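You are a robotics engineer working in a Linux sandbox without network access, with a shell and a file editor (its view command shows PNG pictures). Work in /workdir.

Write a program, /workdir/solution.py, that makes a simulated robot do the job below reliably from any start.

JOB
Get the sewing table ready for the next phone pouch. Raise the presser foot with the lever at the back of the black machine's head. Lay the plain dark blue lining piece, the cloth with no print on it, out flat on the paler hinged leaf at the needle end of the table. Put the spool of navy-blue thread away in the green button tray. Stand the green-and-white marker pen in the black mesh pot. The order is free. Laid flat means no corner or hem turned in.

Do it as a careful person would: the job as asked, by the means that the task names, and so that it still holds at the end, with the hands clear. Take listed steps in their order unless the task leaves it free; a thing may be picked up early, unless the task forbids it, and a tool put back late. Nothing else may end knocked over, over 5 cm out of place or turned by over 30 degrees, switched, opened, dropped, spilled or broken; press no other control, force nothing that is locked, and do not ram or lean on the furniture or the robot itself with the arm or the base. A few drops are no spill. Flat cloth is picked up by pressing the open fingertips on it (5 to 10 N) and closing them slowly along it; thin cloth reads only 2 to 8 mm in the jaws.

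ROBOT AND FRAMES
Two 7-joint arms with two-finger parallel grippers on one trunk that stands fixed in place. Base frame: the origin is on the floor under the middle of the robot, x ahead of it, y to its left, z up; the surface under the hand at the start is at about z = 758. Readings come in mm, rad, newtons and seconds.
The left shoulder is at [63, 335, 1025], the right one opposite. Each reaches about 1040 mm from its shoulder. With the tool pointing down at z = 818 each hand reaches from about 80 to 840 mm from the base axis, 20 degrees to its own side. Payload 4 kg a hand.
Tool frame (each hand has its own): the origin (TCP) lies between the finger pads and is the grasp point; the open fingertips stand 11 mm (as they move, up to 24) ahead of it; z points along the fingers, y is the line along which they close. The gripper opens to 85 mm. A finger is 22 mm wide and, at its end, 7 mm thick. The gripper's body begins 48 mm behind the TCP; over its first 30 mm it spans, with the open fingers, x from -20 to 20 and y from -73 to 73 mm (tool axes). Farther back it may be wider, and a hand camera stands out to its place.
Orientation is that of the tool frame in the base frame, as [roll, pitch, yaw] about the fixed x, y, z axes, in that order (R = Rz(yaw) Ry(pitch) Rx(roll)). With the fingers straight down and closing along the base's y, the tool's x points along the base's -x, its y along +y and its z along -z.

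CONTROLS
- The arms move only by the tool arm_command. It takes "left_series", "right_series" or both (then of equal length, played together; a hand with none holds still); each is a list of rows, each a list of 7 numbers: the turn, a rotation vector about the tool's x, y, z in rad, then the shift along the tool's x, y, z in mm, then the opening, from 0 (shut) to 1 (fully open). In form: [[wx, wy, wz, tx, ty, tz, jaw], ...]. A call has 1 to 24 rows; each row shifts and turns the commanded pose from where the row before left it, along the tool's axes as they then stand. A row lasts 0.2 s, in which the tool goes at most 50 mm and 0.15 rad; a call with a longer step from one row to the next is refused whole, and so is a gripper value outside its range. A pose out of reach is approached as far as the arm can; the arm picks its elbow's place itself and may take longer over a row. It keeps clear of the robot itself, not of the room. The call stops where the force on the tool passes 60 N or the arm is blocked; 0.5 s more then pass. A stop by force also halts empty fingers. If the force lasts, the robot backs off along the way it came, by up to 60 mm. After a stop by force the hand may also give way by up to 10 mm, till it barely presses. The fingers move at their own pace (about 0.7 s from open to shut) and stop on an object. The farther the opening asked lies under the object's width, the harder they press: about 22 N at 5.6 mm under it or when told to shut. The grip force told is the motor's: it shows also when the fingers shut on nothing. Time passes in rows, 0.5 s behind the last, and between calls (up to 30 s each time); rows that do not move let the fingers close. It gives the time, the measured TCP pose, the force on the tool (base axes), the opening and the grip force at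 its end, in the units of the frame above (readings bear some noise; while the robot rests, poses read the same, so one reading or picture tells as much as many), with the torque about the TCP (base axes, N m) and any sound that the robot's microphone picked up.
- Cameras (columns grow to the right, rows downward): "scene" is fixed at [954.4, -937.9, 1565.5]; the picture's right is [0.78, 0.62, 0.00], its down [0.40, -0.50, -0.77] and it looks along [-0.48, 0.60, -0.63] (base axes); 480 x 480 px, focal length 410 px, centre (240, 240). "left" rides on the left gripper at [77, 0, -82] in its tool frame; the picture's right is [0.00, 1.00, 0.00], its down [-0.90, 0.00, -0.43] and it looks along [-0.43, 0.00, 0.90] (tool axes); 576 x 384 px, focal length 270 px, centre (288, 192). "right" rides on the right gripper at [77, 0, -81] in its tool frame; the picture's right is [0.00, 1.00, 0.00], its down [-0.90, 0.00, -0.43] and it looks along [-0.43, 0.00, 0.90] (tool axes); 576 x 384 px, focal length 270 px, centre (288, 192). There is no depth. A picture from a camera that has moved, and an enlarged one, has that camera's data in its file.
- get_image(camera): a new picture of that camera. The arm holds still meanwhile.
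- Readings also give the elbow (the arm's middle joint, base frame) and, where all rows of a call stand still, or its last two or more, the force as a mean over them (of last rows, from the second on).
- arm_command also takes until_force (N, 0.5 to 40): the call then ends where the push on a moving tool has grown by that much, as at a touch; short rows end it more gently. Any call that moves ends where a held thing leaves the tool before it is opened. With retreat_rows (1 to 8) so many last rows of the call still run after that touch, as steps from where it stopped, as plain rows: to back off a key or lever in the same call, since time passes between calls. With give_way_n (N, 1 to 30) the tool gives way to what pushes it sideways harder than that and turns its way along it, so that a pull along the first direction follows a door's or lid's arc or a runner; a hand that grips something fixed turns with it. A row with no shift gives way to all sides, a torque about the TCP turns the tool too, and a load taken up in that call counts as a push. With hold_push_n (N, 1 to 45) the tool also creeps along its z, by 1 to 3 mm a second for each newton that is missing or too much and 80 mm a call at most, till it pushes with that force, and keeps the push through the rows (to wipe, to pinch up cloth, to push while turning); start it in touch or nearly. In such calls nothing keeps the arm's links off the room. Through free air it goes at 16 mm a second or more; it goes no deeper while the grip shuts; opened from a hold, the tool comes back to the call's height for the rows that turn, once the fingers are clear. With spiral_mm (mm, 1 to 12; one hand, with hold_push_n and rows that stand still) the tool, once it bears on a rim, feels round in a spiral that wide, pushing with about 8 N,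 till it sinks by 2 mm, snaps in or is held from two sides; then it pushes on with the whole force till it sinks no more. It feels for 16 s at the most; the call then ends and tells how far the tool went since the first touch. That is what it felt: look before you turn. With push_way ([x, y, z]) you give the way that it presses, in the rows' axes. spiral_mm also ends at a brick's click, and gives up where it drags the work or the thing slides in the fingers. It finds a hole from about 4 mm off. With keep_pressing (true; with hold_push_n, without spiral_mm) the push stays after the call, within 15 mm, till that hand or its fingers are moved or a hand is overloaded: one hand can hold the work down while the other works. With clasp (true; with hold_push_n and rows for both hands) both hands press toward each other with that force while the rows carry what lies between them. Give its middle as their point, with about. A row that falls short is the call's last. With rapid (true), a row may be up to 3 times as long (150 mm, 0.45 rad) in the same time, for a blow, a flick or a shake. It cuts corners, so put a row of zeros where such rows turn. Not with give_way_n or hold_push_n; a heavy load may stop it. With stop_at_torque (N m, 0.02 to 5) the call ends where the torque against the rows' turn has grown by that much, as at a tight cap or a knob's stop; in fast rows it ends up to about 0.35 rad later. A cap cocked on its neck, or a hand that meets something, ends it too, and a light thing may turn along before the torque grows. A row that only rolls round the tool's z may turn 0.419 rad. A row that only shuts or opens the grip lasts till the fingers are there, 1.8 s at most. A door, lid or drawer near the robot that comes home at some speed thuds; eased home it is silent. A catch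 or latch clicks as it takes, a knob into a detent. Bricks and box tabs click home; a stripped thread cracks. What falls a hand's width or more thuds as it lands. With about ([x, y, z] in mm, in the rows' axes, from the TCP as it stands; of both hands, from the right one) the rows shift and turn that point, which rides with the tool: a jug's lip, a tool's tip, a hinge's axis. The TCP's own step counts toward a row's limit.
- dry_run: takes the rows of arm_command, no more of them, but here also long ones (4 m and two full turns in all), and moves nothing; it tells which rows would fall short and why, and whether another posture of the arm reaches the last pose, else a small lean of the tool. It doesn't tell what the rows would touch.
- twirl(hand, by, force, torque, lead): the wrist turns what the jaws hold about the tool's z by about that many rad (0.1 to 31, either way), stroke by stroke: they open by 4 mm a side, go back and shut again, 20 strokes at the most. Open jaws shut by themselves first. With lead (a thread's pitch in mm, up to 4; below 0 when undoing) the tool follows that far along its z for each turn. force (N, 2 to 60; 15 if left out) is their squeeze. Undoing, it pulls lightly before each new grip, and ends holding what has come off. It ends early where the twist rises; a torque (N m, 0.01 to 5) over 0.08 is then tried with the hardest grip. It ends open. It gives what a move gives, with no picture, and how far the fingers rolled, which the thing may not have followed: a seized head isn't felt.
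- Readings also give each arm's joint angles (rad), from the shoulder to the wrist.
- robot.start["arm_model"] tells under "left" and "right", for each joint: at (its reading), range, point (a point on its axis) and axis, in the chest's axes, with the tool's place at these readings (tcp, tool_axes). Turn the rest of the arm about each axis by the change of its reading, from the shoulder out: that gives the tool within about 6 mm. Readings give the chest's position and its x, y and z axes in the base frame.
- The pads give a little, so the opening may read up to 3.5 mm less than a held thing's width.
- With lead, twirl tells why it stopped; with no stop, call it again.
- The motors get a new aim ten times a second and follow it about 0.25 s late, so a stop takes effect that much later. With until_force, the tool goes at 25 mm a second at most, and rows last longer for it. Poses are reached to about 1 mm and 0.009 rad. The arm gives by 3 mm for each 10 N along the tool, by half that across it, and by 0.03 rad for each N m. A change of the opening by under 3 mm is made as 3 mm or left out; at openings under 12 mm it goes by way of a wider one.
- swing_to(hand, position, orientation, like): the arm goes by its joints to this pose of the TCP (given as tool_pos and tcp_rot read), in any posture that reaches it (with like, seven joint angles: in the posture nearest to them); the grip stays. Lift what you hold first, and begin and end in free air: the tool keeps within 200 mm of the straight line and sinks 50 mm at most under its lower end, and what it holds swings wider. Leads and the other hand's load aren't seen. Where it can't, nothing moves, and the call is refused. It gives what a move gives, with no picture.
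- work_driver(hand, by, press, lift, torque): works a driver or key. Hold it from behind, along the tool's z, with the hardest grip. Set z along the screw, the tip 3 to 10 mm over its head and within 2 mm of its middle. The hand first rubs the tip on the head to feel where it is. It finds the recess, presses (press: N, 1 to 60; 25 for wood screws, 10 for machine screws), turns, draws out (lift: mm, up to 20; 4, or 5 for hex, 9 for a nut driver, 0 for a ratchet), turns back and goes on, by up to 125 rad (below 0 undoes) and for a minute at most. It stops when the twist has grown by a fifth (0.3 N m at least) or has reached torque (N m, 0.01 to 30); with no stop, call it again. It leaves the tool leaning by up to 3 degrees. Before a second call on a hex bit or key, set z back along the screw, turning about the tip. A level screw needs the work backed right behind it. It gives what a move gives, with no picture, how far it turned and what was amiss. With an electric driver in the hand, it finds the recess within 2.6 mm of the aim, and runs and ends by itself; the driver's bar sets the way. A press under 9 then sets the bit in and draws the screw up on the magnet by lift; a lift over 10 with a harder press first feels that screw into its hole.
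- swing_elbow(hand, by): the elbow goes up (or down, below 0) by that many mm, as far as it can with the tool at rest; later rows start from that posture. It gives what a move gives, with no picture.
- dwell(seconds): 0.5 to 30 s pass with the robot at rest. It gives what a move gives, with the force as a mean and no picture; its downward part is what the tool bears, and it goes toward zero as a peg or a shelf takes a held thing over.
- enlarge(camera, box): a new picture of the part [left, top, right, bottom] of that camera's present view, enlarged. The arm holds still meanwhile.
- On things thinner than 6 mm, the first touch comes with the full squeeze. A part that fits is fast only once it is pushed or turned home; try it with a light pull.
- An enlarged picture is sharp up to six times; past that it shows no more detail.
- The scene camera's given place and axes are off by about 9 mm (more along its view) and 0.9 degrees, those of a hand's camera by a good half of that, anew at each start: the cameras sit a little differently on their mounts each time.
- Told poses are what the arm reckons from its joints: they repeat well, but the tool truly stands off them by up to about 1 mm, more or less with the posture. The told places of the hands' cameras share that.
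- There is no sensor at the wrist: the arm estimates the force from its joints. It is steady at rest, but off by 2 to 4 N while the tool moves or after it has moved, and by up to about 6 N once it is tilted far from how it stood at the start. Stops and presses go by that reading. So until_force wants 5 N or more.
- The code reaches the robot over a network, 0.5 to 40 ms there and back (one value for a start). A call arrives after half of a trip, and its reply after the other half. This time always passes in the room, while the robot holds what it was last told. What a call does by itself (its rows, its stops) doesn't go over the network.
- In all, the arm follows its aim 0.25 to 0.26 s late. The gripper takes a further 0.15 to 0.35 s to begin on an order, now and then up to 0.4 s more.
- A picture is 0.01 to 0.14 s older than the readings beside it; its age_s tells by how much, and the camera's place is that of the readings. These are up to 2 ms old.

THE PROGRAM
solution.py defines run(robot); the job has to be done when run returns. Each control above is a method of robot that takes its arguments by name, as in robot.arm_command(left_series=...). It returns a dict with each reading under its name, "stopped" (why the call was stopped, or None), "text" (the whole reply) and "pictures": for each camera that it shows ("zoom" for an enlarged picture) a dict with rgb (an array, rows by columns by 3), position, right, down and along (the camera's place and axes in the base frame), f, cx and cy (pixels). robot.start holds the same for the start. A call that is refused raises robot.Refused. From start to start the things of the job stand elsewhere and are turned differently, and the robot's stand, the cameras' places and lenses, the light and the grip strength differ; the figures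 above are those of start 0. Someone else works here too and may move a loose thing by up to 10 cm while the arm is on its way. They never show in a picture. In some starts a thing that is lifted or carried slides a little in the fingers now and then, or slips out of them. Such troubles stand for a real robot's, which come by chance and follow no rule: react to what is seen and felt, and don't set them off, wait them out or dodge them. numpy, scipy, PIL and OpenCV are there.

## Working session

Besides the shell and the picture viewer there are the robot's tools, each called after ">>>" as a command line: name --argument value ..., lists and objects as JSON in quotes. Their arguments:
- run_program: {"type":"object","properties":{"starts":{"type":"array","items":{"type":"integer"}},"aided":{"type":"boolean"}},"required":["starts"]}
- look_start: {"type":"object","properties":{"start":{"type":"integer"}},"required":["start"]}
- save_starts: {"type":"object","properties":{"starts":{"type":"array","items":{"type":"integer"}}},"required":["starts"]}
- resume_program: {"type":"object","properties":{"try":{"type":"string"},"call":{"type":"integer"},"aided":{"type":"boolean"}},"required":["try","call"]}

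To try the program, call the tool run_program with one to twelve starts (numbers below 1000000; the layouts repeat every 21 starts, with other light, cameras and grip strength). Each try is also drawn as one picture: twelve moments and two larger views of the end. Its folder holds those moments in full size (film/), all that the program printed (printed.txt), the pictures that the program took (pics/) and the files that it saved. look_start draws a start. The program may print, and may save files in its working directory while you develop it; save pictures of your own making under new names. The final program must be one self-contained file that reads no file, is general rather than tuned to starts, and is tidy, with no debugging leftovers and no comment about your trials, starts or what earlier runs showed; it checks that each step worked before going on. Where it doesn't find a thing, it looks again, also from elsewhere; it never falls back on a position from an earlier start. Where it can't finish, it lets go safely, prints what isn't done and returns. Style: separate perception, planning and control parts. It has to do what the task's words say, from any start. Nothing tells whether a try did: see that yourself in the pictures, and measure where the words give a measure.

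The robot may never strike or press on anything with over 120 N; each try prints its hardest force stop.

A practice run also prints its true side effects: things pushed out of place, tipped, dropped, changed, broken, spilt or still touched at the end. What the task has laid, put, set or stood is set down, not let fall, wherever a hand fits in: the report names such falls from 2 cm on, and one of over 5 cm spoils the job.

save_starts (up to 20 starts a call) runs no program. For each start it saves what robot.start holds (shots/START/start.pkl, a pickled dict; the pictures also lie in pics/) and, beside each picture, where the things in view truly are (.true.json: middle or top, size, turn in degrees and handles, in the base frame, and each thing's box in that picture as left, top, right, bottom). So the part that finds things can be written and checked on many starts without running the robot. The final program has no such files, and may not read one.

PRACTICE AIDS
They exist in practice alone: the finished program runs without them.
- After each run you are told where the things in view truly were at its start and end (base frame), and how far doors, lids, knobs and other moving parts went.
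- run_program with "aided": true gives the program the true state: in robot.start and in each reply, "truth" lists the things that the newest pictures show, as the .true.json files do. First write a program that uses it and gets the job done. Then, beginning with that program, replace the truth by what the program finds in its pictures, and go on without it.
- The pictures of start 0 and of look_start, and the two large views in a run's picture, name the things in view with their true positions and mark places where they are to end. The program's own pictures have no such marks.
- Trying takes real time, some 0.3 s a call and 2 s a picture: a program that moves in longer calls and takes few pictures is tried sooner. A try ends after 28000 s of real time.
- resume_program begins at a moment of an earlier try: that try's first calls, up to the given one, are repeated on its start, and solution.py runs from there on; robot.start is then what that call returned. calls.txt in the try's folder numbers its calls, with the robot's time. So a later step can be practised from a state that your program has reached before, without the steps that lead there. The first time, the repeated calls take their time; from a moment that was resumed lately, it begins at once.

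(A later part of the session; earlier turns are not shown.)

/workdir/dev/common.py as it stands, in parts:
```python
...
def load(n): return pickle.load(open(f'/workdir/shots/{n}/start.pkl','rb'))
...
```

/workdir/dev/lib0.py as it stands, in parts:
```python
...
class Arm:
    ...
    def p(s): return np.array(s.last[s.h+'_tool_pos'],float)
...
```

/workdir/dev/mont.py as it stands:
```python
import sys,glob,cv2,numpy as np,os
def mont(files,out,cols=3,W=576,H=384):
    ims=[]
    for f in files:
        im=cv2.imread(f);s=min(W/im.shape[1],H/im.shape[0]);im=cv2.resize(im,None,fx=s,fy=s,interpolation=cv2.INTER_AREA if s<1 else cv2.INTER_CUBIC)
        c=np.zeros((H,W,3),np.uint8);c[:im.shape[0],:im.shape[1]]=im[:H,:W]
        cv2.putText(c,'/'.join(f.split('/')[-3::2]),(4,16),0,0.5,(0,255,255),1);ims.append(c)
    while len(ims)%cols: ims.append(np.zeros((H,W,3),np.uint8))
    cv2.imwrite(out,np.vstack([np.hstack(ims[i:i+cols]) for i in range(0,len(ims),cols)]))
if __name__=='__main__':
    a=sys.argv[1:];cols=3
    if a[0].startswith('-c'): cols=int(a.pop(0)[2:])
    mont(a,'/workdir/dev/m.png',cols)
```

```bash
cd /workdir; cat > dev/cal1.py <<'E'
import pickle,sys,time,itertools,numpy as np,cv2
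from scipy.spatial.transform import Rotation as Rot
from scipy.optimize import least_squares
np.set_printoptions(precision=2,suppress=True,linewidth=200)
GR=np.ones((384,576),np.uint8)*255
cv2.fillPoly(GR,[np.array([[0,300],[110,275],[160,215],[220,215],[220,300],[200,335],[376,335],[356,300],[356,215],[416,215],[466,275],[576,300],[576,384],[0,384]])],0)
class V:
    def __init__(s,p):
        s.rgb=p['rgb'];s.c=np.array(p['position'],float);s.R=np.array([p['right'],p['down'],p['along']],float).T;s.f=p['f'];s.cx=p['cx'];s.cy=p['cy']
    def pose(s,m): return s.c+s.R@m[:3], s.R@Rot.from_rotvec(m[3:6]/1000).as_matrix()
    def proj(s,X,m=np.zeros(9)):
        c,R=s.pose(m);Y=(X-c)@R;z=np.maximum(Y[...,2:],1)
        return Y[...,:2]/z*s.f*(1+m[7]/1000)+[s.cx-.5,s.cy-.5]
    def ray(s,uv,m):
        c,R=s.pose(m);n=(uv-[s.cx-.5,s.cy-.5])/(s.f*(1+m[7]/1000))
        n=n*(1+m[8]/1000*(n**2).sum(1,keepdims=True))
        return c,np.c_[n,np.ones(len(n))]@R.T
    def ground(s,uv,m,z):
        c,d=s.ray(uv,m);return c+d*((z-c[2])/d[:,2])[:,None]
x0,y0,res=250,-850,1.5
gx,gy=np.meshgrid(np.arange(x0,1100,res),np.arange(y0,600,res),indexing='ij')
G=np.dstack([gx,gy,np.full_like(gx,758.)])
def ortho(v,m=np.zeros(9)):
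    uv=v.proj(G,m).astype(np.float32)
    im=cv2.remap(v.rgb,uv[...,0],uv[...,1],cv2.INTER_CUBIC);ok=cv2.remap(GR,uv[...,0],uv[...,1],cv2.INTER_NEAREST)
    ok[np.linalg.norm(G-v.c,axis=2)>750]=0
    return im,ok,uv
def match(A,B,r=14,S=14):
    ga=cv2.GaussianBlur(cv2.cvtColor(A[0],cv2.COLOR_RGB2GRAY),(0,0),1);gb=cv2.GaussianBlur(cv2.cvtColor(B[0],cv2.COLOR_RGB2GRAY),(0,0),1)
    ok=cv2.erode(A[1]&B[1],np.ones((2*r+7,2*r+7),np.uint8));e=r+S+1;ok[:e]=0;ok[-e:]=0;ok[:,:e]=0;ok[:,-e:]=0
    pts=cv2.goodFeaturesToTrack(ga,200,0.002,14,mask=ok,blockSize=9)
    out=[]
    if pts is None: return np.zeros((0,4))
    for j,i in pts[:,0].astype(int):
        s=cv2.matchTemplate(gb[i-r-S:i+r+S+1,j-r-S:j+r+S+1],ga[i-r:i+r+1,j-r:j+r+1],cv2.TM_CCOEFF_NORMED)
        a,b=np.unravel_index(s.argmax(),s.shape)
        if s[a,b]<.85 or min(a,b)==0 or max(a,b)==2*S: continue
        n=s[a-1:a+2,b-1:b+2].astype(float);g=np.array([n[2,1]-n[0,1],n[1,2]-n[1,0]])/2
        h=(n[2,2]+n[0,0]-n[0,2]-n[2,0])/4
        H=np.array([[n[2,1]+n[0,1]-2*n[1,1],h],[h,n[1,2]+n[1,0]-2*n[1,1]]])
        if np.linalg.eigvalsh(H).max()>-0.008: continue
        d=-np.linalg.solve(H,g)
        out.append([i,j,i+a-S+d[0],j+b-S+d[1]])
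    return np.array(out).reshape(-1,4)
def w(ij): return np.c_[x0+ij[:,0]*res,y0+ij[:,1]*res,np.full(len(ij),758.)]
def calib(vs,free):
    O=[ortho(v) for v in vs];M=[]
    for a,b in itertools.combinations(range(len(vs)),2):
        k=match(O[a],O[b])
        if len(k): M.append((vs[a],vs[b],vs[a].proj(w(k[:,:2])),vs[b].proj(w(k[:,2:]))))
    sig=np.array([5,5,5,9,9,9,5,20,20.])*free+1e-3
    def err(m): return np.vstack([(a.ground(p,m,758+m[6])-b.ground(q,m,758+m[6]))[:,:2] for a,b,p,q in M])
    m=np.zeros(9)
    for sc in [8,4,2,1,1,1]:
        e=np.linalg.norm(err(m),axis=1);W=1/(1+(e/sc)**2)/sc
        r=least_squares(lambda m:np.r_[(err(m)*W[:,None]).ravel(),m/sig],m);m=r.x
    e=np.linalg.norm(err(m),axis=1)
    return m,len(e),(e<1.5).mean(),np.median(e),np.sqrt(np.diag(np.linalg.inv(r.jac.T@r.jac)))
if __name__=='__main__':
  for n in [0,3,4,6,11,14]:
    st,out=pickle.load(open(f'runs/008_start{n}/views.pkl','rb'))
    for h in ['left','right']:
        vs=[V(st['pictures'][h])]+[V(o[1]) for o in out if o[0]==h]
        t=time.time()
        for free in [np.ones(9),np.r_[np.ones(7),0,0]]:
            m,N,fr,md,sd=calib(vs,free);print(n,h,vs[0].f,m,N,round(fr,2),round(md,2),round(time.time()-t,1))
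  print(sd)
E
python3 dev/cal1.py
```

```text
0 left 269.7 [-6.48 -2.32 -1.55 -6.66 -1.13  3.14  0.28 -2.07  1.15] 1225 0.77 0.76 1.7
0 left 269.7 [-6.43 -2.32 -2.85 -6.65 -1.24  3.3   0.17 -0.    0.  ] 1225 0.77 0.78 3.3
0 right 269.7 [-1.94  1.54  1.35  0.85 -4.45  1.85 -0.56 -1.27 -0.52] 1155 0.86 0.7 1.4
0 right 269.7 [-2.04  1.43  0.94  0.67 -4.25  1.86 -0.66 -0.   -0.  ] 1155 0.86 0.71 2.7
3 left 269.7 [-0.2   2.71 -8.92 -0.6   2.35 10.8  -0.09 -5.25  1.44] 923 0.8 0.78 1.2
3 left 269.7 [ -0.19   2.66 -11.72  -0.68   2.26  11.14  -0.45  -0.     0.  ] 923 0.8 0.8 2.5
3 right 269.7 [ 4.24  2.58  1.11 -3.39  3.42  1.01 -0.31 -0.6  -0.34] 1253 0.85 0.76 1.4
3 right 269.7 [ 4.17  2.55  0.96 -3.43  3.54  0.99 -0.36 -0.   -0.  ] 1253 0.85 0.76 2.8
4 left 269.7 [-1.25  1.31  1.5   4.1  -2.22  8.54 -1.06 -3.74  0.13] 1154 0.87 0.61 1.7
4 left 269.7 [-1.13  1.09 -0.17  3.73 -2.49  8.83 -1.41 -0.    0.  ] 1154 0.87 0.63 3.4
4 right 269.7 [ 2.86  4.87 -3.24  7.04  6.88 -6.42 -0.65 -0.11 -0.28] 1178 0.87 0.54 1.5
4 right 269.7 [ 2.85  4.84 -3.2   6.98  6.91 -6.42 -0.66 -0.   -0.  ] 1178 0.88 0.54 2.9
6 left 269.7 [ 4.24  1.58 11.1   1.4  -7.7  -3.78 -0.27 -4.28 -0.57] 800 0.74 0.7 1.3
6 left 269.7 [ 4.33  1.28  9.43  0.86 -7.89 -3.59 -0.55 -0.   -0.  ] 800 0.74 0.73 2.6
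6 right 269.7 [ 5.43 -0.9  -6.2   5.08 10.45 10.51 -0.83  4.86 -0.15] 996 0.81 0.77 1.5
6 right 269.7 [ 5.63 -0.95 -4.16  4.87 10.05 10.41 -0.48  0.   -0.  ] 996 0.81 0.79 2.9
11 left 269.7 [ -1.83  -0.05   8.19  -1.34  -7.64 -10.73   0.57   5.4   -0.62] 1112 0.83 0.75 1.7
11 left 269.7 [ -1.99   0.1   10.7   -1.08  -7.29 -10.98   0.87   0.    -0.  ] 1112 0.83 0.76 3.5
11 right 269.7 [ 0.3  -1.58  7.01 -3.33 10.63 -5.64 -0.43 -5.52  0.53] 1174 0.86 0.66 1.4
11 right 269.7 [ 0.03 -1.67  4.63 -3.4  11.16 -5.66 -0.81 -0.    0.  ] 1174 0.86 0.68 2.8
14 left 269.7 [ 3.44  3.04  3.21  0.84 -0.48 -0.15 -0.12 -5.92 -0.02] 1199 0.84 0.62 1.7
14 left 269.7 [ 3.73  2.5   0.55 -0.09 -1.08  0.34 -0.63 -0.    0.  ] 1199 0.84 0.64 3.4
14 right 269.7 [-3.01 -0.18 -8.46 -3.64 -2.75 -2.42 -0.7  -1.51 -0.08] 1287 0.83 0.73 1.5
14 right 269.7 [-3.1  -0.26 -9.09 -3.77 -2.57 -2.43 -0.84 -0.   -0.  ] 1287 0.84 0.73 3.0
[0.13 0.16 0.12 0.29 0.22 0.15 0.14 0.   0.  ]
```

```bash
cd /workdir; grep -h " q " runs/007_start1/printed.txt | sed -E 's/ F \[[^]]*\]//; s/ w [^q]*q/ q/; s/stop.*//' | cut -c1-170 | head -40; cat dev/e4.py | head -60
```

```text
 left t 8.1 p [ 416.6   87.3 1093.9] z [ 0.494 -0.286 -0.821] q [ 0.278 -0.103 -0.323  1.974  0.026  0.66  -0.096] 
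 left t 13.0 p [446.5  69.9 984.5] z [ 0.495 -0.29  -0.819] q [ 0.339  0.134 -0.319  2.15   0.4    0.276 -0.464] 
 left t 16.3 p [446.5  69.9 984.6] z [ 0.495 -0.29  -0.819] q [ 0.339  0.134 -0.319  2.15   0.398  0.276 -0.463] 
 left t 17.6 p [ 445.8   69.8 1004. ] z [ 0.496 -0.285 -0.82 ] q [ 0.302  0.101 -0.358  2.11   0.316  0.347 -0.389] 
 left t 18.9 p [ 446.1   69.9 1024.3] z [ 0.496 -0.285 -0.82 ] q [ 0.272  0.07  -0.379  2.065  0.237  0.415 -0.309] 
 left t 20.3 p [ 446.2   69.9 1044.8] z [ 0.496 -0.285 -0.82 ] q [ 0.257  0.04  -0.386  2.019  0.175  0.485 -0.246] 
 left t 24.6 p [ 811.1  -92.8 1045.6] z [ 0.502 -0.29  -0.814] q [ 0.503  1.176 -0.295  0.045  0.286  1.302  0.009] 
 left t 26.9 p [811.6 -92.6 846.4] z [ 0.499 -0.295 -0.815] q [ 0.45   1.161 -0.178  0.73   0.211  0.646 -0.075] 
 left t 30.9 p [811.7 -93.  803.7] z [ 0.494 -0.284 -0.822] q [ 0.461  1.218 -0.159  0.73   0.213  0.595 -0.093] 
 left t 33.1 p [811.6 -93.2 803.6] z [ 0.494 -0.284 -0.822] q [ 0.461  1.218 -0.157  0.731  0.213  0.595 -0.093] 
 left t 39.0 p [ 450.8  351.3 1099.2] z [ 0.344 -0.001 -0.939] q [-0.059 -0.058  0.017  1.805 -0.03   1.045  0.087] 
 right t 40.3 p [ 429.8 -449.6  999.5] z [-0.004 -0.002 -1.   ] q [ 0.07   0.251  0.487  1.747 -0.124  1.176 -2.688] 
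 right t 43.5 p [ 430.9 -365.7  884.5] z [ 0.004  0.503 -0.864] q [-0.431  0.522  0.07   1.908 -0.576  1.061 -0.698] 
 right t 48.1 p [ 429.4 -365.7  782.3] z [-0.002  0.499 -0.867] q [-0.459  0.738  0.026  1.969 -0.674  0.82  -0.527] 
 right t 51.7 p [ 429.6 -365.5  787. ] z [ 0.003  0.502 -0.865] q [-0.463  0.728  0.026  1.972 -0.675  0.827 -0.529] 
 right t 53.4 p [ 428.5 -365.5  847.3] z [ 0.003  0.5   -0.866] q [-0.435  0.592  0.063  1.946 -0.613  0.967 -0.635] 
 right t 55.2 p [ 561.  -399.4  950.2] z [-0.003 -0.179 -0.984] q [ 0.197  0.552  0.368  1.471 -0.012  1.131 -1.445] 
 right t 57.3 p [ 600.6 -399.5  999.6] z [ 0.507 -0.496 -0.705] q [ 0.658  0.4    0.599  1.911  0.829  0.534 -1.587] 
 right t 59.4 p [ 848.  -332.1 1009.8] z [ 0.851  0.146 -0.504] q [ 0.237  0.744  0.567  1.503  1.26  -0.525 -1.379] 
 right t 61.4 p [ 828.8 -335.2  909.1] z [ 0.855  0.15  -0.497] q [ 0.264  0.901  0.613  1.653  0.826 -0.693 -0.988] 
 right t 65.0 p [ 829.5 -335.3  874.8] z [ 0.856  0.149 -0.495] q [ 0.267  0.976  0.62   1.656  0.733 -0.744 -0.923] 
 right t 67.1 p [ 829.  -335.2  874.2] z [ 0.852  0.147 -0.502] q [ 0.269  0.974  0.62   1.655  0.742 -0.735 -0.927] 
def st(robot,tag,names):
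    r=robot.get_image(camera='scene');T=tr(r)
    for n in names: print(tag,n,T.get(n))
def run(robot):
    L,R=Arm(robot,'left'),Arm(robot,'right')
    T=tr(robot.start);sp=np.array(T['navy thread spool']['centre']);tray=np.array(T['button tray']['centre']);pen=np.array(T['marker pen']['centre']);pot=np.array(T['pen pot']['centre'])
    O=ori(-30,35,180)
    g=sp+[0,0,10]-O[:,2]*8
    L.swing(g-O[:,2]*60+[0,0,60],O,like=[0.5,0.3,0,1.5,0,0.8,0]);L.show();print(L.last['text'])
    L.pic();L.grip(46)
    L.go(g-O[:,2]*50,O);L.pic();L.go(g,O,step=8,until_force=6);L.show();L.pic()
    L.grip(0,6);L.grip(0);L.show();L.pic()
    for k in range(3):
        L.go(L.p+[0,0,20],O,step=5);L.show();st(robot,'up',['navy thread spool'])
    L.pic()
    d=tray-sp;d[2]=0
    L.go(L.p+d,O,step=25);L.show();L.pic()
    L.go(L.p+[0,0,-200],O,step=25);L.show();L.pic();st(robot,'over',['navy thread spool'])
    L.go(L.p+[0,0,-60],O,step=3,until_force=5);L.show();L.pic();st(robot,'down',['navy thread spool'])
    L.grip(40,4);L.show();L.go(L.p+[0,0,100],O,step=15);L.pic();print([t for t in L.seen['truth'] if 'button' in t['name'] or 'spool' in t['name']])
    L.go([450,350,1100],ori(0,20,180));L.show()
    # pen
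    O=ori(90,30,0)
    g=pen+[0,-45,0]+[0,0,17]
    R.go([430,-450,1000]);R.show()
    R.go(g+[0,0,100],O);R.show();R.pic();R.grip(45)
    R.go(g+[0,0,15],O);R.go(g+[0,0,-10],O,step=3,until_force=5);R.show();R.pic()
    R.go(R.p+[0,0,5],O);R.grip(0,6);R.grip(0);R.show();R.pic()
    R.go(R.p+[0,0,60],O,step=10);R.show();R.pic();st(robot,'up',['marker pen'])
    R.go([560,-400,950],ori(-90,10,180));R.show()
    R.go([600,-400,1000],ori(-45,45,180));R.show()
    O=ori(10,60,180)
    R.go([pot[0],pot[1],1010],O);R.show();R.pic();st(robot,'over',['marker pen','pen pot'])
    c=np.array(tr(R.seen)['marker pen']['centre']);d=pot-c;d[2]=0
    R.go(R.p+d+[0,0,-100],O,step=15);R.show();R.pic()
    R.go(R.p+[0,0,-60],O,step=3,until_force=5);R.show();R.pic();st(robot,'down',['marker pen','pen pot'])
    R.grip(35,6);R.show();R.pic();st(robot,'open',['marker pen','pen pot'])
    R.go(R.p-O[:,2]*80,O,step=15);R.pic();st(robot,'end',['marker pen','pen pot'])
```

```bash
cd /workdir; ls runs/004_start0/pics/*.png runs/007_start1/pics/*.png | xargs -n1 basename | tr '\n' ' '; python3 dev/mont.py -c3 $(ls runs/007_start1/pics/*.png | tail -n +4 | head -9)
```

```text
000_left.png 000_right.png 000_scene.png 002_right.png 006_right.png 008_right.png 009_zoom.png 016_right.png 018_right.png 019_zoom.png 020_scene.png 024_left.png 026_left.png 027_zoom.png 032_left.png 035_right.png 037_right.png 000_left.png 000_right.png 000_scene.png 003_left.png 006_left.png 008_left.png 012_left.png 014_scene.png 016_scene.png 018_scene.png 019_left.png 021_left.png 024_left.png 025_scene.png 027_left.png 028_scene.png 031_left.png 036_right.png 041_right.png 046_right.png 048_right.png 049_scene.png 054_right.png 055_scene.png 057_right.png 060_right.png 061_scene.png 063_right.png 064_scene.png 066_right.png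 067_scene.png 
```

```bash
cd /workdir; cd runs/007_start1/pics; python3 /workdir/dev/mont.py -c3 $PWD/{003_left,006_left,012_left,024_left,031_left,036_right,048_right,057_right,066_right}.png
```

```text
(no output)
```

View /workdir/dev/m.png

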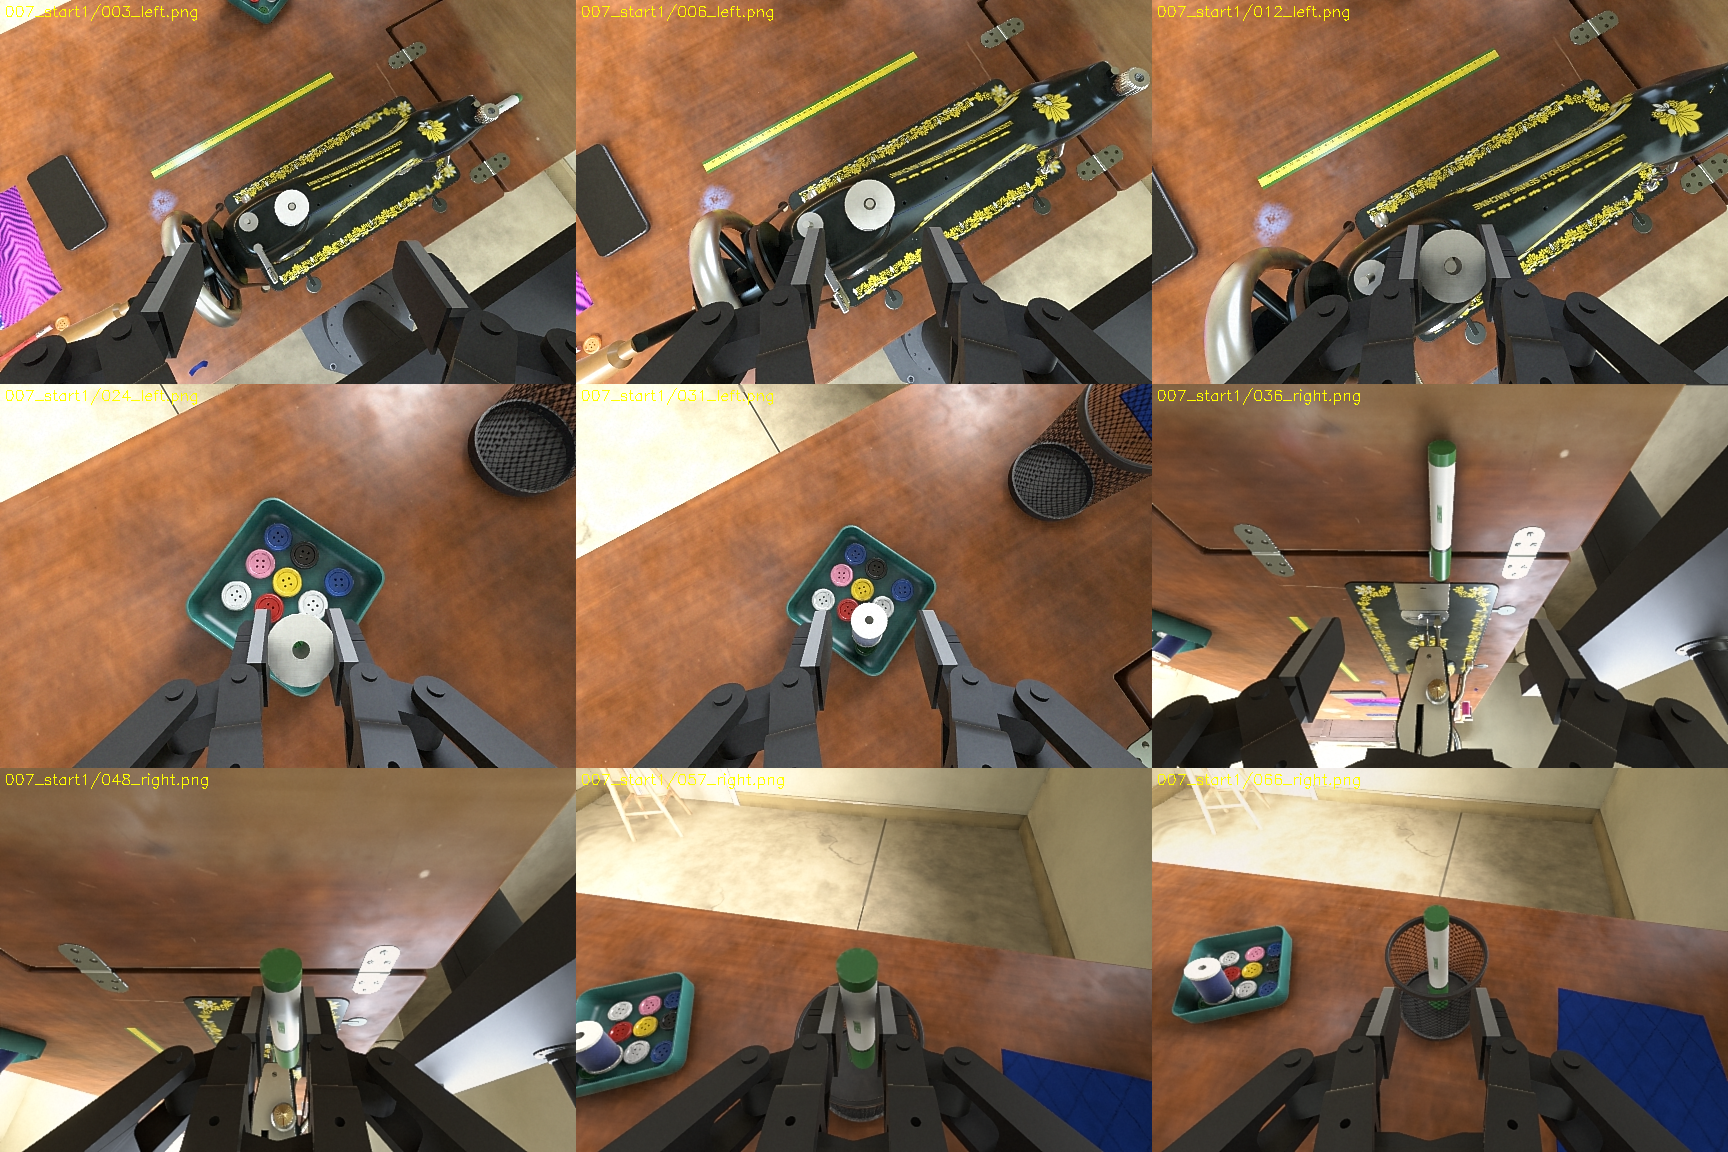

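```bash
cd /workdir; mkdir -p src; cat > src/a_head.py <<'E'
"""Get the sewing table ready: presser foot up, spool in the tray, pen in the pot, lining on the leaf.

Parts: geometry, perception (pictures to places), planning (places to poses and routes),
control (routes to robot calls) and the job, which joins them. Lengths are in mm.
"""
import itertools
import math
from collections import namedtuple

import cv2
import numpy as np
from scipy.optimize import least_squares, minimize
from scipy.spatial.transform import Rotation

# ======================================================================================
# Sizes of the things
# ======================================================================================

TABLE_Z = 758.0                         # nominal; the calibration measures it
WORK_AREA = (250, 1100, -850, 450)      # x and y range that is searched

PEN_LENGTH, PEN_RADIUS, PEN_CAP, PEN_TAIL = 135.0, 9.0, 45.0, 7.0
SPOOL_LENGTH, SPOOL_RADIUS = 43.0, 14.0
TRAY_SIDE, TRAY_HEIGHT, BUTTON_HEIGHT = 100.0, 26.0, 7.0
POT_RADIUS, POT_HEIGHT, POT_FLOOR = 40.0, 98.0, 4.0
LINING_SIZE = (200.0, 150.0)
LEAF_SIZE = (320.0, 300.0)

# Parts of the machine in its own frame: origin on the table under the middle of the arm,
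# y toward the hand wheel, x from the lever's side to the far side.
LEVER_PIVOT = np.array([-35.0, -147.0, 114.0])
LEVER_HANDLE = np.array([-55.0, -147.0, 65.0])
LEVER_SWING, LEVER_WIDTH = 82.0, 11.6
SPOOL_SEAT = np.array([0.0, 68.0, 189.0])
MACHINE_BLOCKS = (((0, -17), (36, 168), 202), ((0, 228), (74, 78), 227))    # middle, half size, height

# The hand camera's nominal place and axes (right, down, along as columns) in the tool frame.
CAMERA_PLACE = np.array([77.0, 0.0, -81.0])
CAMERA_AXES = np.array([[0.0, 1.0, 0.0], [-0.9024, 0.0, -0.4309], [-0.4309, 0.0, 0.9024]]).T
MAX_OPENING = 85.0


class Setback(Exception):
    """A step did not go as planned; it may be tried again."""


# ======================================================================================
# Geometry
# ======================================================================================

UP = np.array([0.0, 0.0, 1.0])
Pose = namedtuple("Pose", "p R")
Rod = namedtuple("Rod", "centre axis")      # a pen (axis toward its cap) or a spool


def unit(v):
    return np.asarray(v, float) / np.linalg.norm(v)


def turn(axis, degrees):
    return Rotation.from_rotvec(unit(axis) * math.radians(degrees)).as_matrix()


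def level(heading):
    """Level unit vector with this heading in degrees."""
    return np.array([math.cos(math.radians(heading)), math.sin(math.radians(heading)), 0.0])


def heading_of(v):
    return math.degrees(math.atan2(v[1], v[0]))


def at_height(xy, z):
    return np.array([xy[0], xy[1], z], float)


def gap(a, b):
    """Level distance of two points."""
    return math.hypot(a[0] - b[0], a[1] - b[1])


def facing(heading, tilt, roll=0.0):
    """Tool axes with the fingers leaning from straight down toward a heading.

    The camera rides on top of the leaning hand; a roll of 180 degrees puts it underneath.
    """
    return turn(UP, heading) @ turn((0, 1, 0), -tilt) @ np.diag([1.0, -1.0, -1.0]) @ turn(UP, roll)


def shifted(pose, by):
    return Pose(pose.p + by, pose.R)


def backed(pose, distance):
    """The pose drawn back along the fingers."""
    return shifted(pose, -distance * pose.R[:, 2])


def rotation_between(a, b):
    return Rotation.from_matrix(a.T @ b).as_rotvec()


def in_steps(start, poses, step, angle=0.12):
    """Poses along straight legs through the given ones, no farther apart than step and angle."""
    out = []
    for goal in poses:
        twist = rotation_between(start.R, goal.R)
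        n = max(1, math.ceil(max(np.linalg.norm(goal.p - start.p) / step, np.linalg.norm(twist) / angle)))
        for share in np.arange(1, n + 1) / n:
            out.append(Pose(start.p + share * (goal.p - start.p),
                            start.R @ Rotation.from_rotvec(share * twist).as_matrix()))
        start = goal
    return out


def place_in(frame, local):
    return frame.p + frame.R @ local


E
cat > src/c_plan.py <<'E'
# ======================================================================================
# Planning
# ======================================================================================

# An upright prism that stands on the floor: a box with half sizes, rounded by a radius.
Block = namedtuple("Block", "frame half radius top")

WRIST_BACK = 309.5          # from the tool's origin back to the wrist
WRIST_REACH = 722.0         # from the shoulder to the wrist, with a little to spare
ROBOT_DECK = Block(Pose(np.zeros(3), np.eye(3)), (150, 450), 0, 900)


def post(xy, radius, top):
    return Block(Pose(at_height(xy, 0), np.eye(3)), (0, 0), radius, top)


def hand_balls(opening):
    """Balls (x, y, z, radius) in the tool frame that cover the hand and the wrist."""
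    pairs = [(0, opening / 2 + 4, 8, 12), (0, opening / 2 + 8, -15, 14), (0, 32 + opening / 4, -45, 20),
             (0, 45, -65, 26), (72, 12, -92, 22)]
    middle = [(0, 0, -75, 34), (0, 0, -115, 42), (0, 0, -160, 46), (0, 0, -210, 48), (0, 0, -260, 50),
              (0, 0, -WRIST_BACK, 58)]
    return np.array([(x, side * y, z, r) for x, y, z, r in pairs for side in (-1, 1)] + middle, float)


def rod_balls(rod, length, radius):
    along = np.linspace(radius - length / 2, length / 2 - radius, int(length / 15))
    return np.c_[rod.centre + along[:, None] * rod.axis, np.full(len(along), radius + 2)]


def distance_to(blocks, points, radii):
    """Smallest distance between the balls and the blocks."""
    least = np.inf
    for block in blocks:
        local = ((points - block.frame.p) @ block.frame.R)[:, :2]
        aside = np.linalg.norm(np.maximum(np.abs(local) - block.half, 0), axis=1) - block.radius
        above = points[:, 2] - block.top
        least = min(least, (np.hypot(np.maximum(aside, 0), np.maximum(above, 0)) - radii).min())
    return least


class Chain:
    """Kinematics of one arm."""

    def __init__(self, start, hand):
        model = start["arm_model"][hand]
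        chest = Pose(np.array(start["chest position"]), np.array(start["chest axes"]).T)
        self.zero = np.array(model["at"])
        self.low, self.high = np.array(model["range"]).T + [[0.06], [-0.06]]
        self.points = np.array(model["point"]) @ chest.R.T + chest.p
        self.axes = np.array([unit(chest.R @ axis) for axis in model["axis"]])
        self.tool = Pose(place_in(chest, model["tcp"]),
                         Rotation.from_matrix(chest.R @ np.array(model["tool_axes"]).T).as_matrix())
        self.shoulder = self.points[1]

    def forward(self, q):
        """The tool's pose, and a point and the axis of each joint."""
        turns = Rotation.from_rotvec(self.axes * (q - self.zero)[:, None]).as_matrix()
        R, t = np.eye(3), np.zeros(3)
        points, axes = np.empty((7, 3)), np.empty((7, 3))
        for i in range(7):
            points[i], axes[i] = R @ self.points[i] + t, R @ self.axes[i]
            R = R @ turns[i]
            t = points[i] - R @ self.points[i]
        return Pose(R @ self.tool.p + t, R @ self.tool.R), points, axes

    def solve(self, pose, q, free=1.0):
        """The joint angles near q that reach the pose, or None."""
        for _ in range(40):
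            now, points, axes = self.forward(q)
            error = np.r_[(pose.p - now.p) / 300, now.R @ rotation_between(now.R, pose.R)]
            if np.linalg.norm(error) < 2e-3:
                return q
            jacobian = np.vstack([np.cross(axes, now.p - points).T / 300, axes.T]) * free
            change = jacobian.T @ np.linalg.solve(jacobian @ jacobian.T + 0.002 * np.eye(6), error)
            q = np.clip(q + change * min(1.0, 0.4 / np.abs(change).max()), self.low, self.high)
        return None

    def stretch(self, pose):
        """Distance from the shoulder to the wrist."""
        return np.linalg.norm(backed(pose, WRIST_BACK).p - self.shoulder)

    def posture(self, pose):
        """Joint angles for the pose with the elbow straight up and the wrist not wrung, or None."""
        if self.stretch(pose) > WRIST_REACH:
            return None
        swivel = math.radians(heading_of(backed(pose, WRIST_BACK).p - self.shoulder)) * self.axes[0, 2]
        for bend, roll in itertools.product((1.0, -0.6), (0.0, 2.2, -2.2)):
            q = self.solve(pose, np.array([swivel, 0.5, 0, 1.4, 0, bend, roll]), np.array([1, 1, 0, 1, 1, 1, 1]))
            if q is not None and abs(q[4]) < 1.7 and abs(q[6]) < 2.8 and abs(q[0] - swivel) < 0.6:
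                return q
        return None

    def raised(self, pose, z):
        """The pose at that height or above, drawn toward the shoulder as far as the reach demands."""
        pose = shifted(pose, UP * max(0.0, z - pose.p[2]))
        inward = level(heading_of(self.shoulder - backed(pose, WRIST_BACK).p))
        for _ in range(40):
            if self.stretch(pose) < WRIST_REACH - 2:
                break
            pose = shifted(pose, 10 * inward)
        return pose


class Planner:
    """Tests poses and finds routes for one arm, with given balls on its hand, among blocks."""

    def __init__(self, chain, balls, blocks):
        self.chain, self.balls, self.blocks = chain, balls, blocks

    def clearance(self, q):
        tool, joints, _ = self.chain.forward(q)
        forearm = np.linspace(joints[5], joints[3], 6)
        return distance_to(self.blocks, np.vstack([self.balls[:, :3] @ tool.R.T + tool.p, forearm]),
                           np.r_[self.balls[:, 3], np.full(6, 50.0)])

    def allows(self, poses, margin):
        """Whether the arm can stand at each of the poses."""
        for pose in poses:
            q = self.chain.posture(pose)
            if q is None or self.clearance(q) < margin:
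                return False
        return True

    def follow(self, q, start, route, margin):
        """The joint angles at the end of the route; None if it is out of reach or passes too near."""
        for pose in in_steps(start, route, 25, 0.15):
            q = self.chain.solve(pose, q)
            if q is None or self.clearance(q) < margin:
                return None
        return q

    def routes(self, q, start, goal):
        """Routes from start to goal: the straight one, then over the top at growing heights."""
        final = self.chain.posture(goal)
        if final is None:
            return
        margin = min(25.0, self.clearance(q) - 4, self.clearance(final) - 4)
        end = self.follow(q, start, [goal], margin)
        if end is not None and abs(end[6]) < 2.85:
            yield [goal]
        lowest, highest = sorted((start.p[2], goal.p[2]))
        for z in [lowest + 60] + list(np.arange(highest, 1200, 50)):
            first, last = self.chain.raised(start, z), self.chain.raised(goal, z)
            begin, finish = self.follow(q, start, [first], margin), self.chain.posture(last)
            if begin is None or finish is None:
                continue
            sweep = [self.chain.forward(between)[0] for between in np.linspace(begin, finish, 9)[1:-1]]
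            for route in ([first, last, goal], [first] + sweep + [last, goal]):
                end = self.follow(q, start, route, margin)
                if end is not None and abs(end[6]) < 2.85:
                    yield route


def viewpoint(target, R, distance, row=150):
    """The pose with these axes that shows the target at that distance, above the fingers in the picture."""
    ray = CAMERA_AXES @ unit([0, (row - 192) / 270, 1])
    return Pose(np.asarray(target, float) - R @ (CAMERA_PLACE + distance * ray), R)


def headings_from(chain, xy, widest=90):
    """Headings for a hand at that place, the one straight away from the shoulder first."""
    straight = heading_of(at_height(xy, 0) - chain.shoulder)
    return [straight + side for side in sorted(range(-widest, widest + 1, 15), key=abs)]


def lever_pose(machine, angle):
    """The grip on the lever's handle, from the machine's back, with the lever turned by that angle."""
    handle = LEVER_PIVOT + turn((0, 1, 0), angle) @ (LEVER_HANDLE - LEVER_PIVOT)
    return backed(Pose(place_in(machine, handle), machine.R @ facing(0, 25, 180)), 5)


def in_tool(rod, pose):
    return Rod(pose.R.T @ (rod.centre - pose.p), pose.R.T @ rod.axis)


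def tip_drop(R, opening):
    """How far the lowest corner of the fingertips lies under the tool's origin."""
    ahead = np.interp(opening, (0, 20, 45, 70, 85), (24, 23.5, 21, 16, 11))
    return ahead * abs(R[2, 2]) + 11 * abs(R[2, 0])


def lying_grasp(point, R, width, table_z):
    """The pose that has the fingertips on both sides of a point, closed just clear of the table."""
    z = table_z + tip_drop(R, width) + 1.5
    return Pose(point + R[:, 2] * (z - point[2]) / R[2, 2], R)


def pen_grasps(pen, table_z):
    """Leaning grips near one end of a lying pen, each with the way to the pen's other end."""
    for roll, way in itertools.product((180, 0), (pen.axis, -pen.axis)):
        yield lying_grasp(pen.centre - 36 * way, facing(heading_of(way), 30, roll), 2 * PEN_RADIUS, table_z), way


def spool_grasps(spool, chain, tilt, table_z):
    """Grips on a standing spool's upper half, or across a lying one."""
    if abs(spool.axis[2]) > 0.7:
        for heading in headings_from(chain, spool.centre):
            yield backed(Pose(spool.centre + 8 * UP, facing(heading, tilt)), 8)
        return
    straight = heading_of(spool.centre - chain.shoulder)
    headings = sorted((heading_of(spool.axis) + 90 * k for k in range(4)), key=lambda h: -level(h) @ level(straight))
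    for heading in headings:
        yield lying_grasp(spool.centre, facing(heading, tilt), 2 * SPOOL_RADIUS, table_z)


def settings(chain, R, point, target, leans=(0,)):
    """Poses that bring a point of the tool to the target, with the axes R turned about the upright.

    Leaning the hand a little is the last resort.
    """
    for lean, heading in itertools.product(leans, headings_from(chain, target, 105)):
        axes = turn(UP, heading) @ turn((0, 1, 0), -lean) @ turn(UP, -heading_of(R[:, 2])) @ R
        yield Pose(target - axes @ point, axes)


def hanging(way):
    """Tool axes with which this way, given in the tool frame, points straight down."""
    return Rotation.align_vectors([-UP], [way])[0].as_matrix()


def sliding_grip(outline, way, spread):
    """Where two fingertips, spread across the way, rest just inside the cloth's leading edge."""
    centre = at_height(outline.mean(axis=0), 0)
    across = np.cross(UP, way) * spread / 2
    for ahead in np.arange(120.0, 0.0, -2.0):
        tips = [centre + ahead * way + side * across for side in (-1, 1)]
        if all(cv2.pointPolygonTest(outline.astype(np.float32), tuple(tip[:2]), True) >= 20 for tip in tips):
            return centre + ahead * way
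    return centre


E
cat > src/d_ctl.py <<'E'
# ======================================================================================
# Control
# ======================================================================================

class Arm:
    """Moves one arm and keeps its newest readings."""

    def __init__(self, robot, hand):
        self.robot, self.hand = robot, hand
        self.chain = Chain(robot.start, hand)
        self.reading = robot.start
        self.opening = MAX_OPENING      # the opening asked for
        self.load = None                # balls, in the tool frame, that cover what it holds

    def read(self, name):
        return np.array(self.reading[f"{self.hand}_{name}"], float)

    @property
    def pose(self):
        return Pose(self.read("tool_pos"), Rotation.from_euler("xyz", self.read("tcp_rot")).as_matrix())

    @property
    def joints(self):
        return self.read("joint angles")

    @property
    def width(self):
        return float(self.read("width"))

    def planner(self, blocks, opening=None):
        balls = hand_balls(self.width if opening is None else opening)
        return Planner(self.chain, balls if self.load is None else np.vstack([balls, self.load]), blocks)

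    def rows(self, poses):
        rows, before = [], self.pose
        for pose in poses:
            rows.append([*rotation_between(before.R, pose.R), *(before.R.T @ (pose.p - before.p)),
                         self.opening / MAX_OPENING])
            before = pose
        return np.array(rows).tolist()

    def command(self, rows, **options):
        self.reading = self.robot.arm_command(**{f"{self.hand}_series": rows}, **options)

    def move(self, route, step=30.0, **options):
        """Goes along straight legs through the poses. False if the robot stopped on the way."""
        poses = in_steps(self.pose, route, step)
        while poses:
            part, poses = in_steps(self.pose, poses[:22], 45, 0.14)[:24], poses[22:]
            self.command(self.rows(part), **options)
            if self.reading["stopped"]:
                return False
            if "hold_push_n" not in options and not self.is_at(part[-1]):
                raise Setback(f"the {self.hand} arm fell short of its aim")
        return True

    def is_at(self, pose):
        return np.linalg.norm(self.pose.p - pose.p) < 10 and np.linalg.norm(rotation_between(self.pose.R, pose.R)) < 0.08

    def go(self, *route, step=30.0):
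        """A move through free air."""
        if not self.move(route, step):
            raise Setback(f"the {self.hand} arm was stopped: {self.reading['stopped']}")

    def feel(self, pose, step=4.0, force=5.0):
        """Goes gently toward the pose. True if it met something first."""
        return not self.move([pose], step, until_force=force)

    def can_follow(self, route):
        reply = self.robot.dry_run(**{f"{self.hand}_series": self.rows(route)})
        return "fall short" not in reply["text"]

    def travel(self, goal, blocks):
        """Goes to the pose by a route that keeps clear of the blocks."""
        routes = self.planner(blocks).routes(self.joints, self.pose, goal)
        for route in itertools.islice(routes, 6):
            if self.can_follow(route):
                return self.go(*route, step=35.0 if self.load is None else 25.0)
        raise Setback(f"no clear route for the {self.hand} arm")

    def swing(self, goal):
        """Goes by the joints to a pose high over the table, in the elbow-up posture."""
        like = self.chain.posture(goal)
        if like is None:
            raise Setback(f"a pose is out of the {self.hand} arm's reach")
        try:
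            self.reading = self.robot.swing_to(
                hand=self.hand, position=goal.p.tolist(), like=like.tolist(),
                orientation=Rotation.from_matrix(goal.R).as_euler("xyz").tolist())
        except self.robot.Refused as refusal:
            raise Setback(f"the {self.hand} arm cannot swing there: {refusal}") from None

    def set_jaws(self, opening, rows=1):
        """Moves the fingers, over several rows if it is to be gentle, and returns their gap."""
        openings = np.linspace(self.width, opening, rows + 1)[1:] if rows > 1 else []
        self.opening = opening
        self.command([[0.0] * 6 + [float(np.clip(w / MAX_OPENING, 0, 1))] for w in [*openings, opening]])
        return self.width

    def picture(self):
        return self.robot.get_image(camera=self.hand)["pictures"][self.hand]


E
```

```text
(no output)
```

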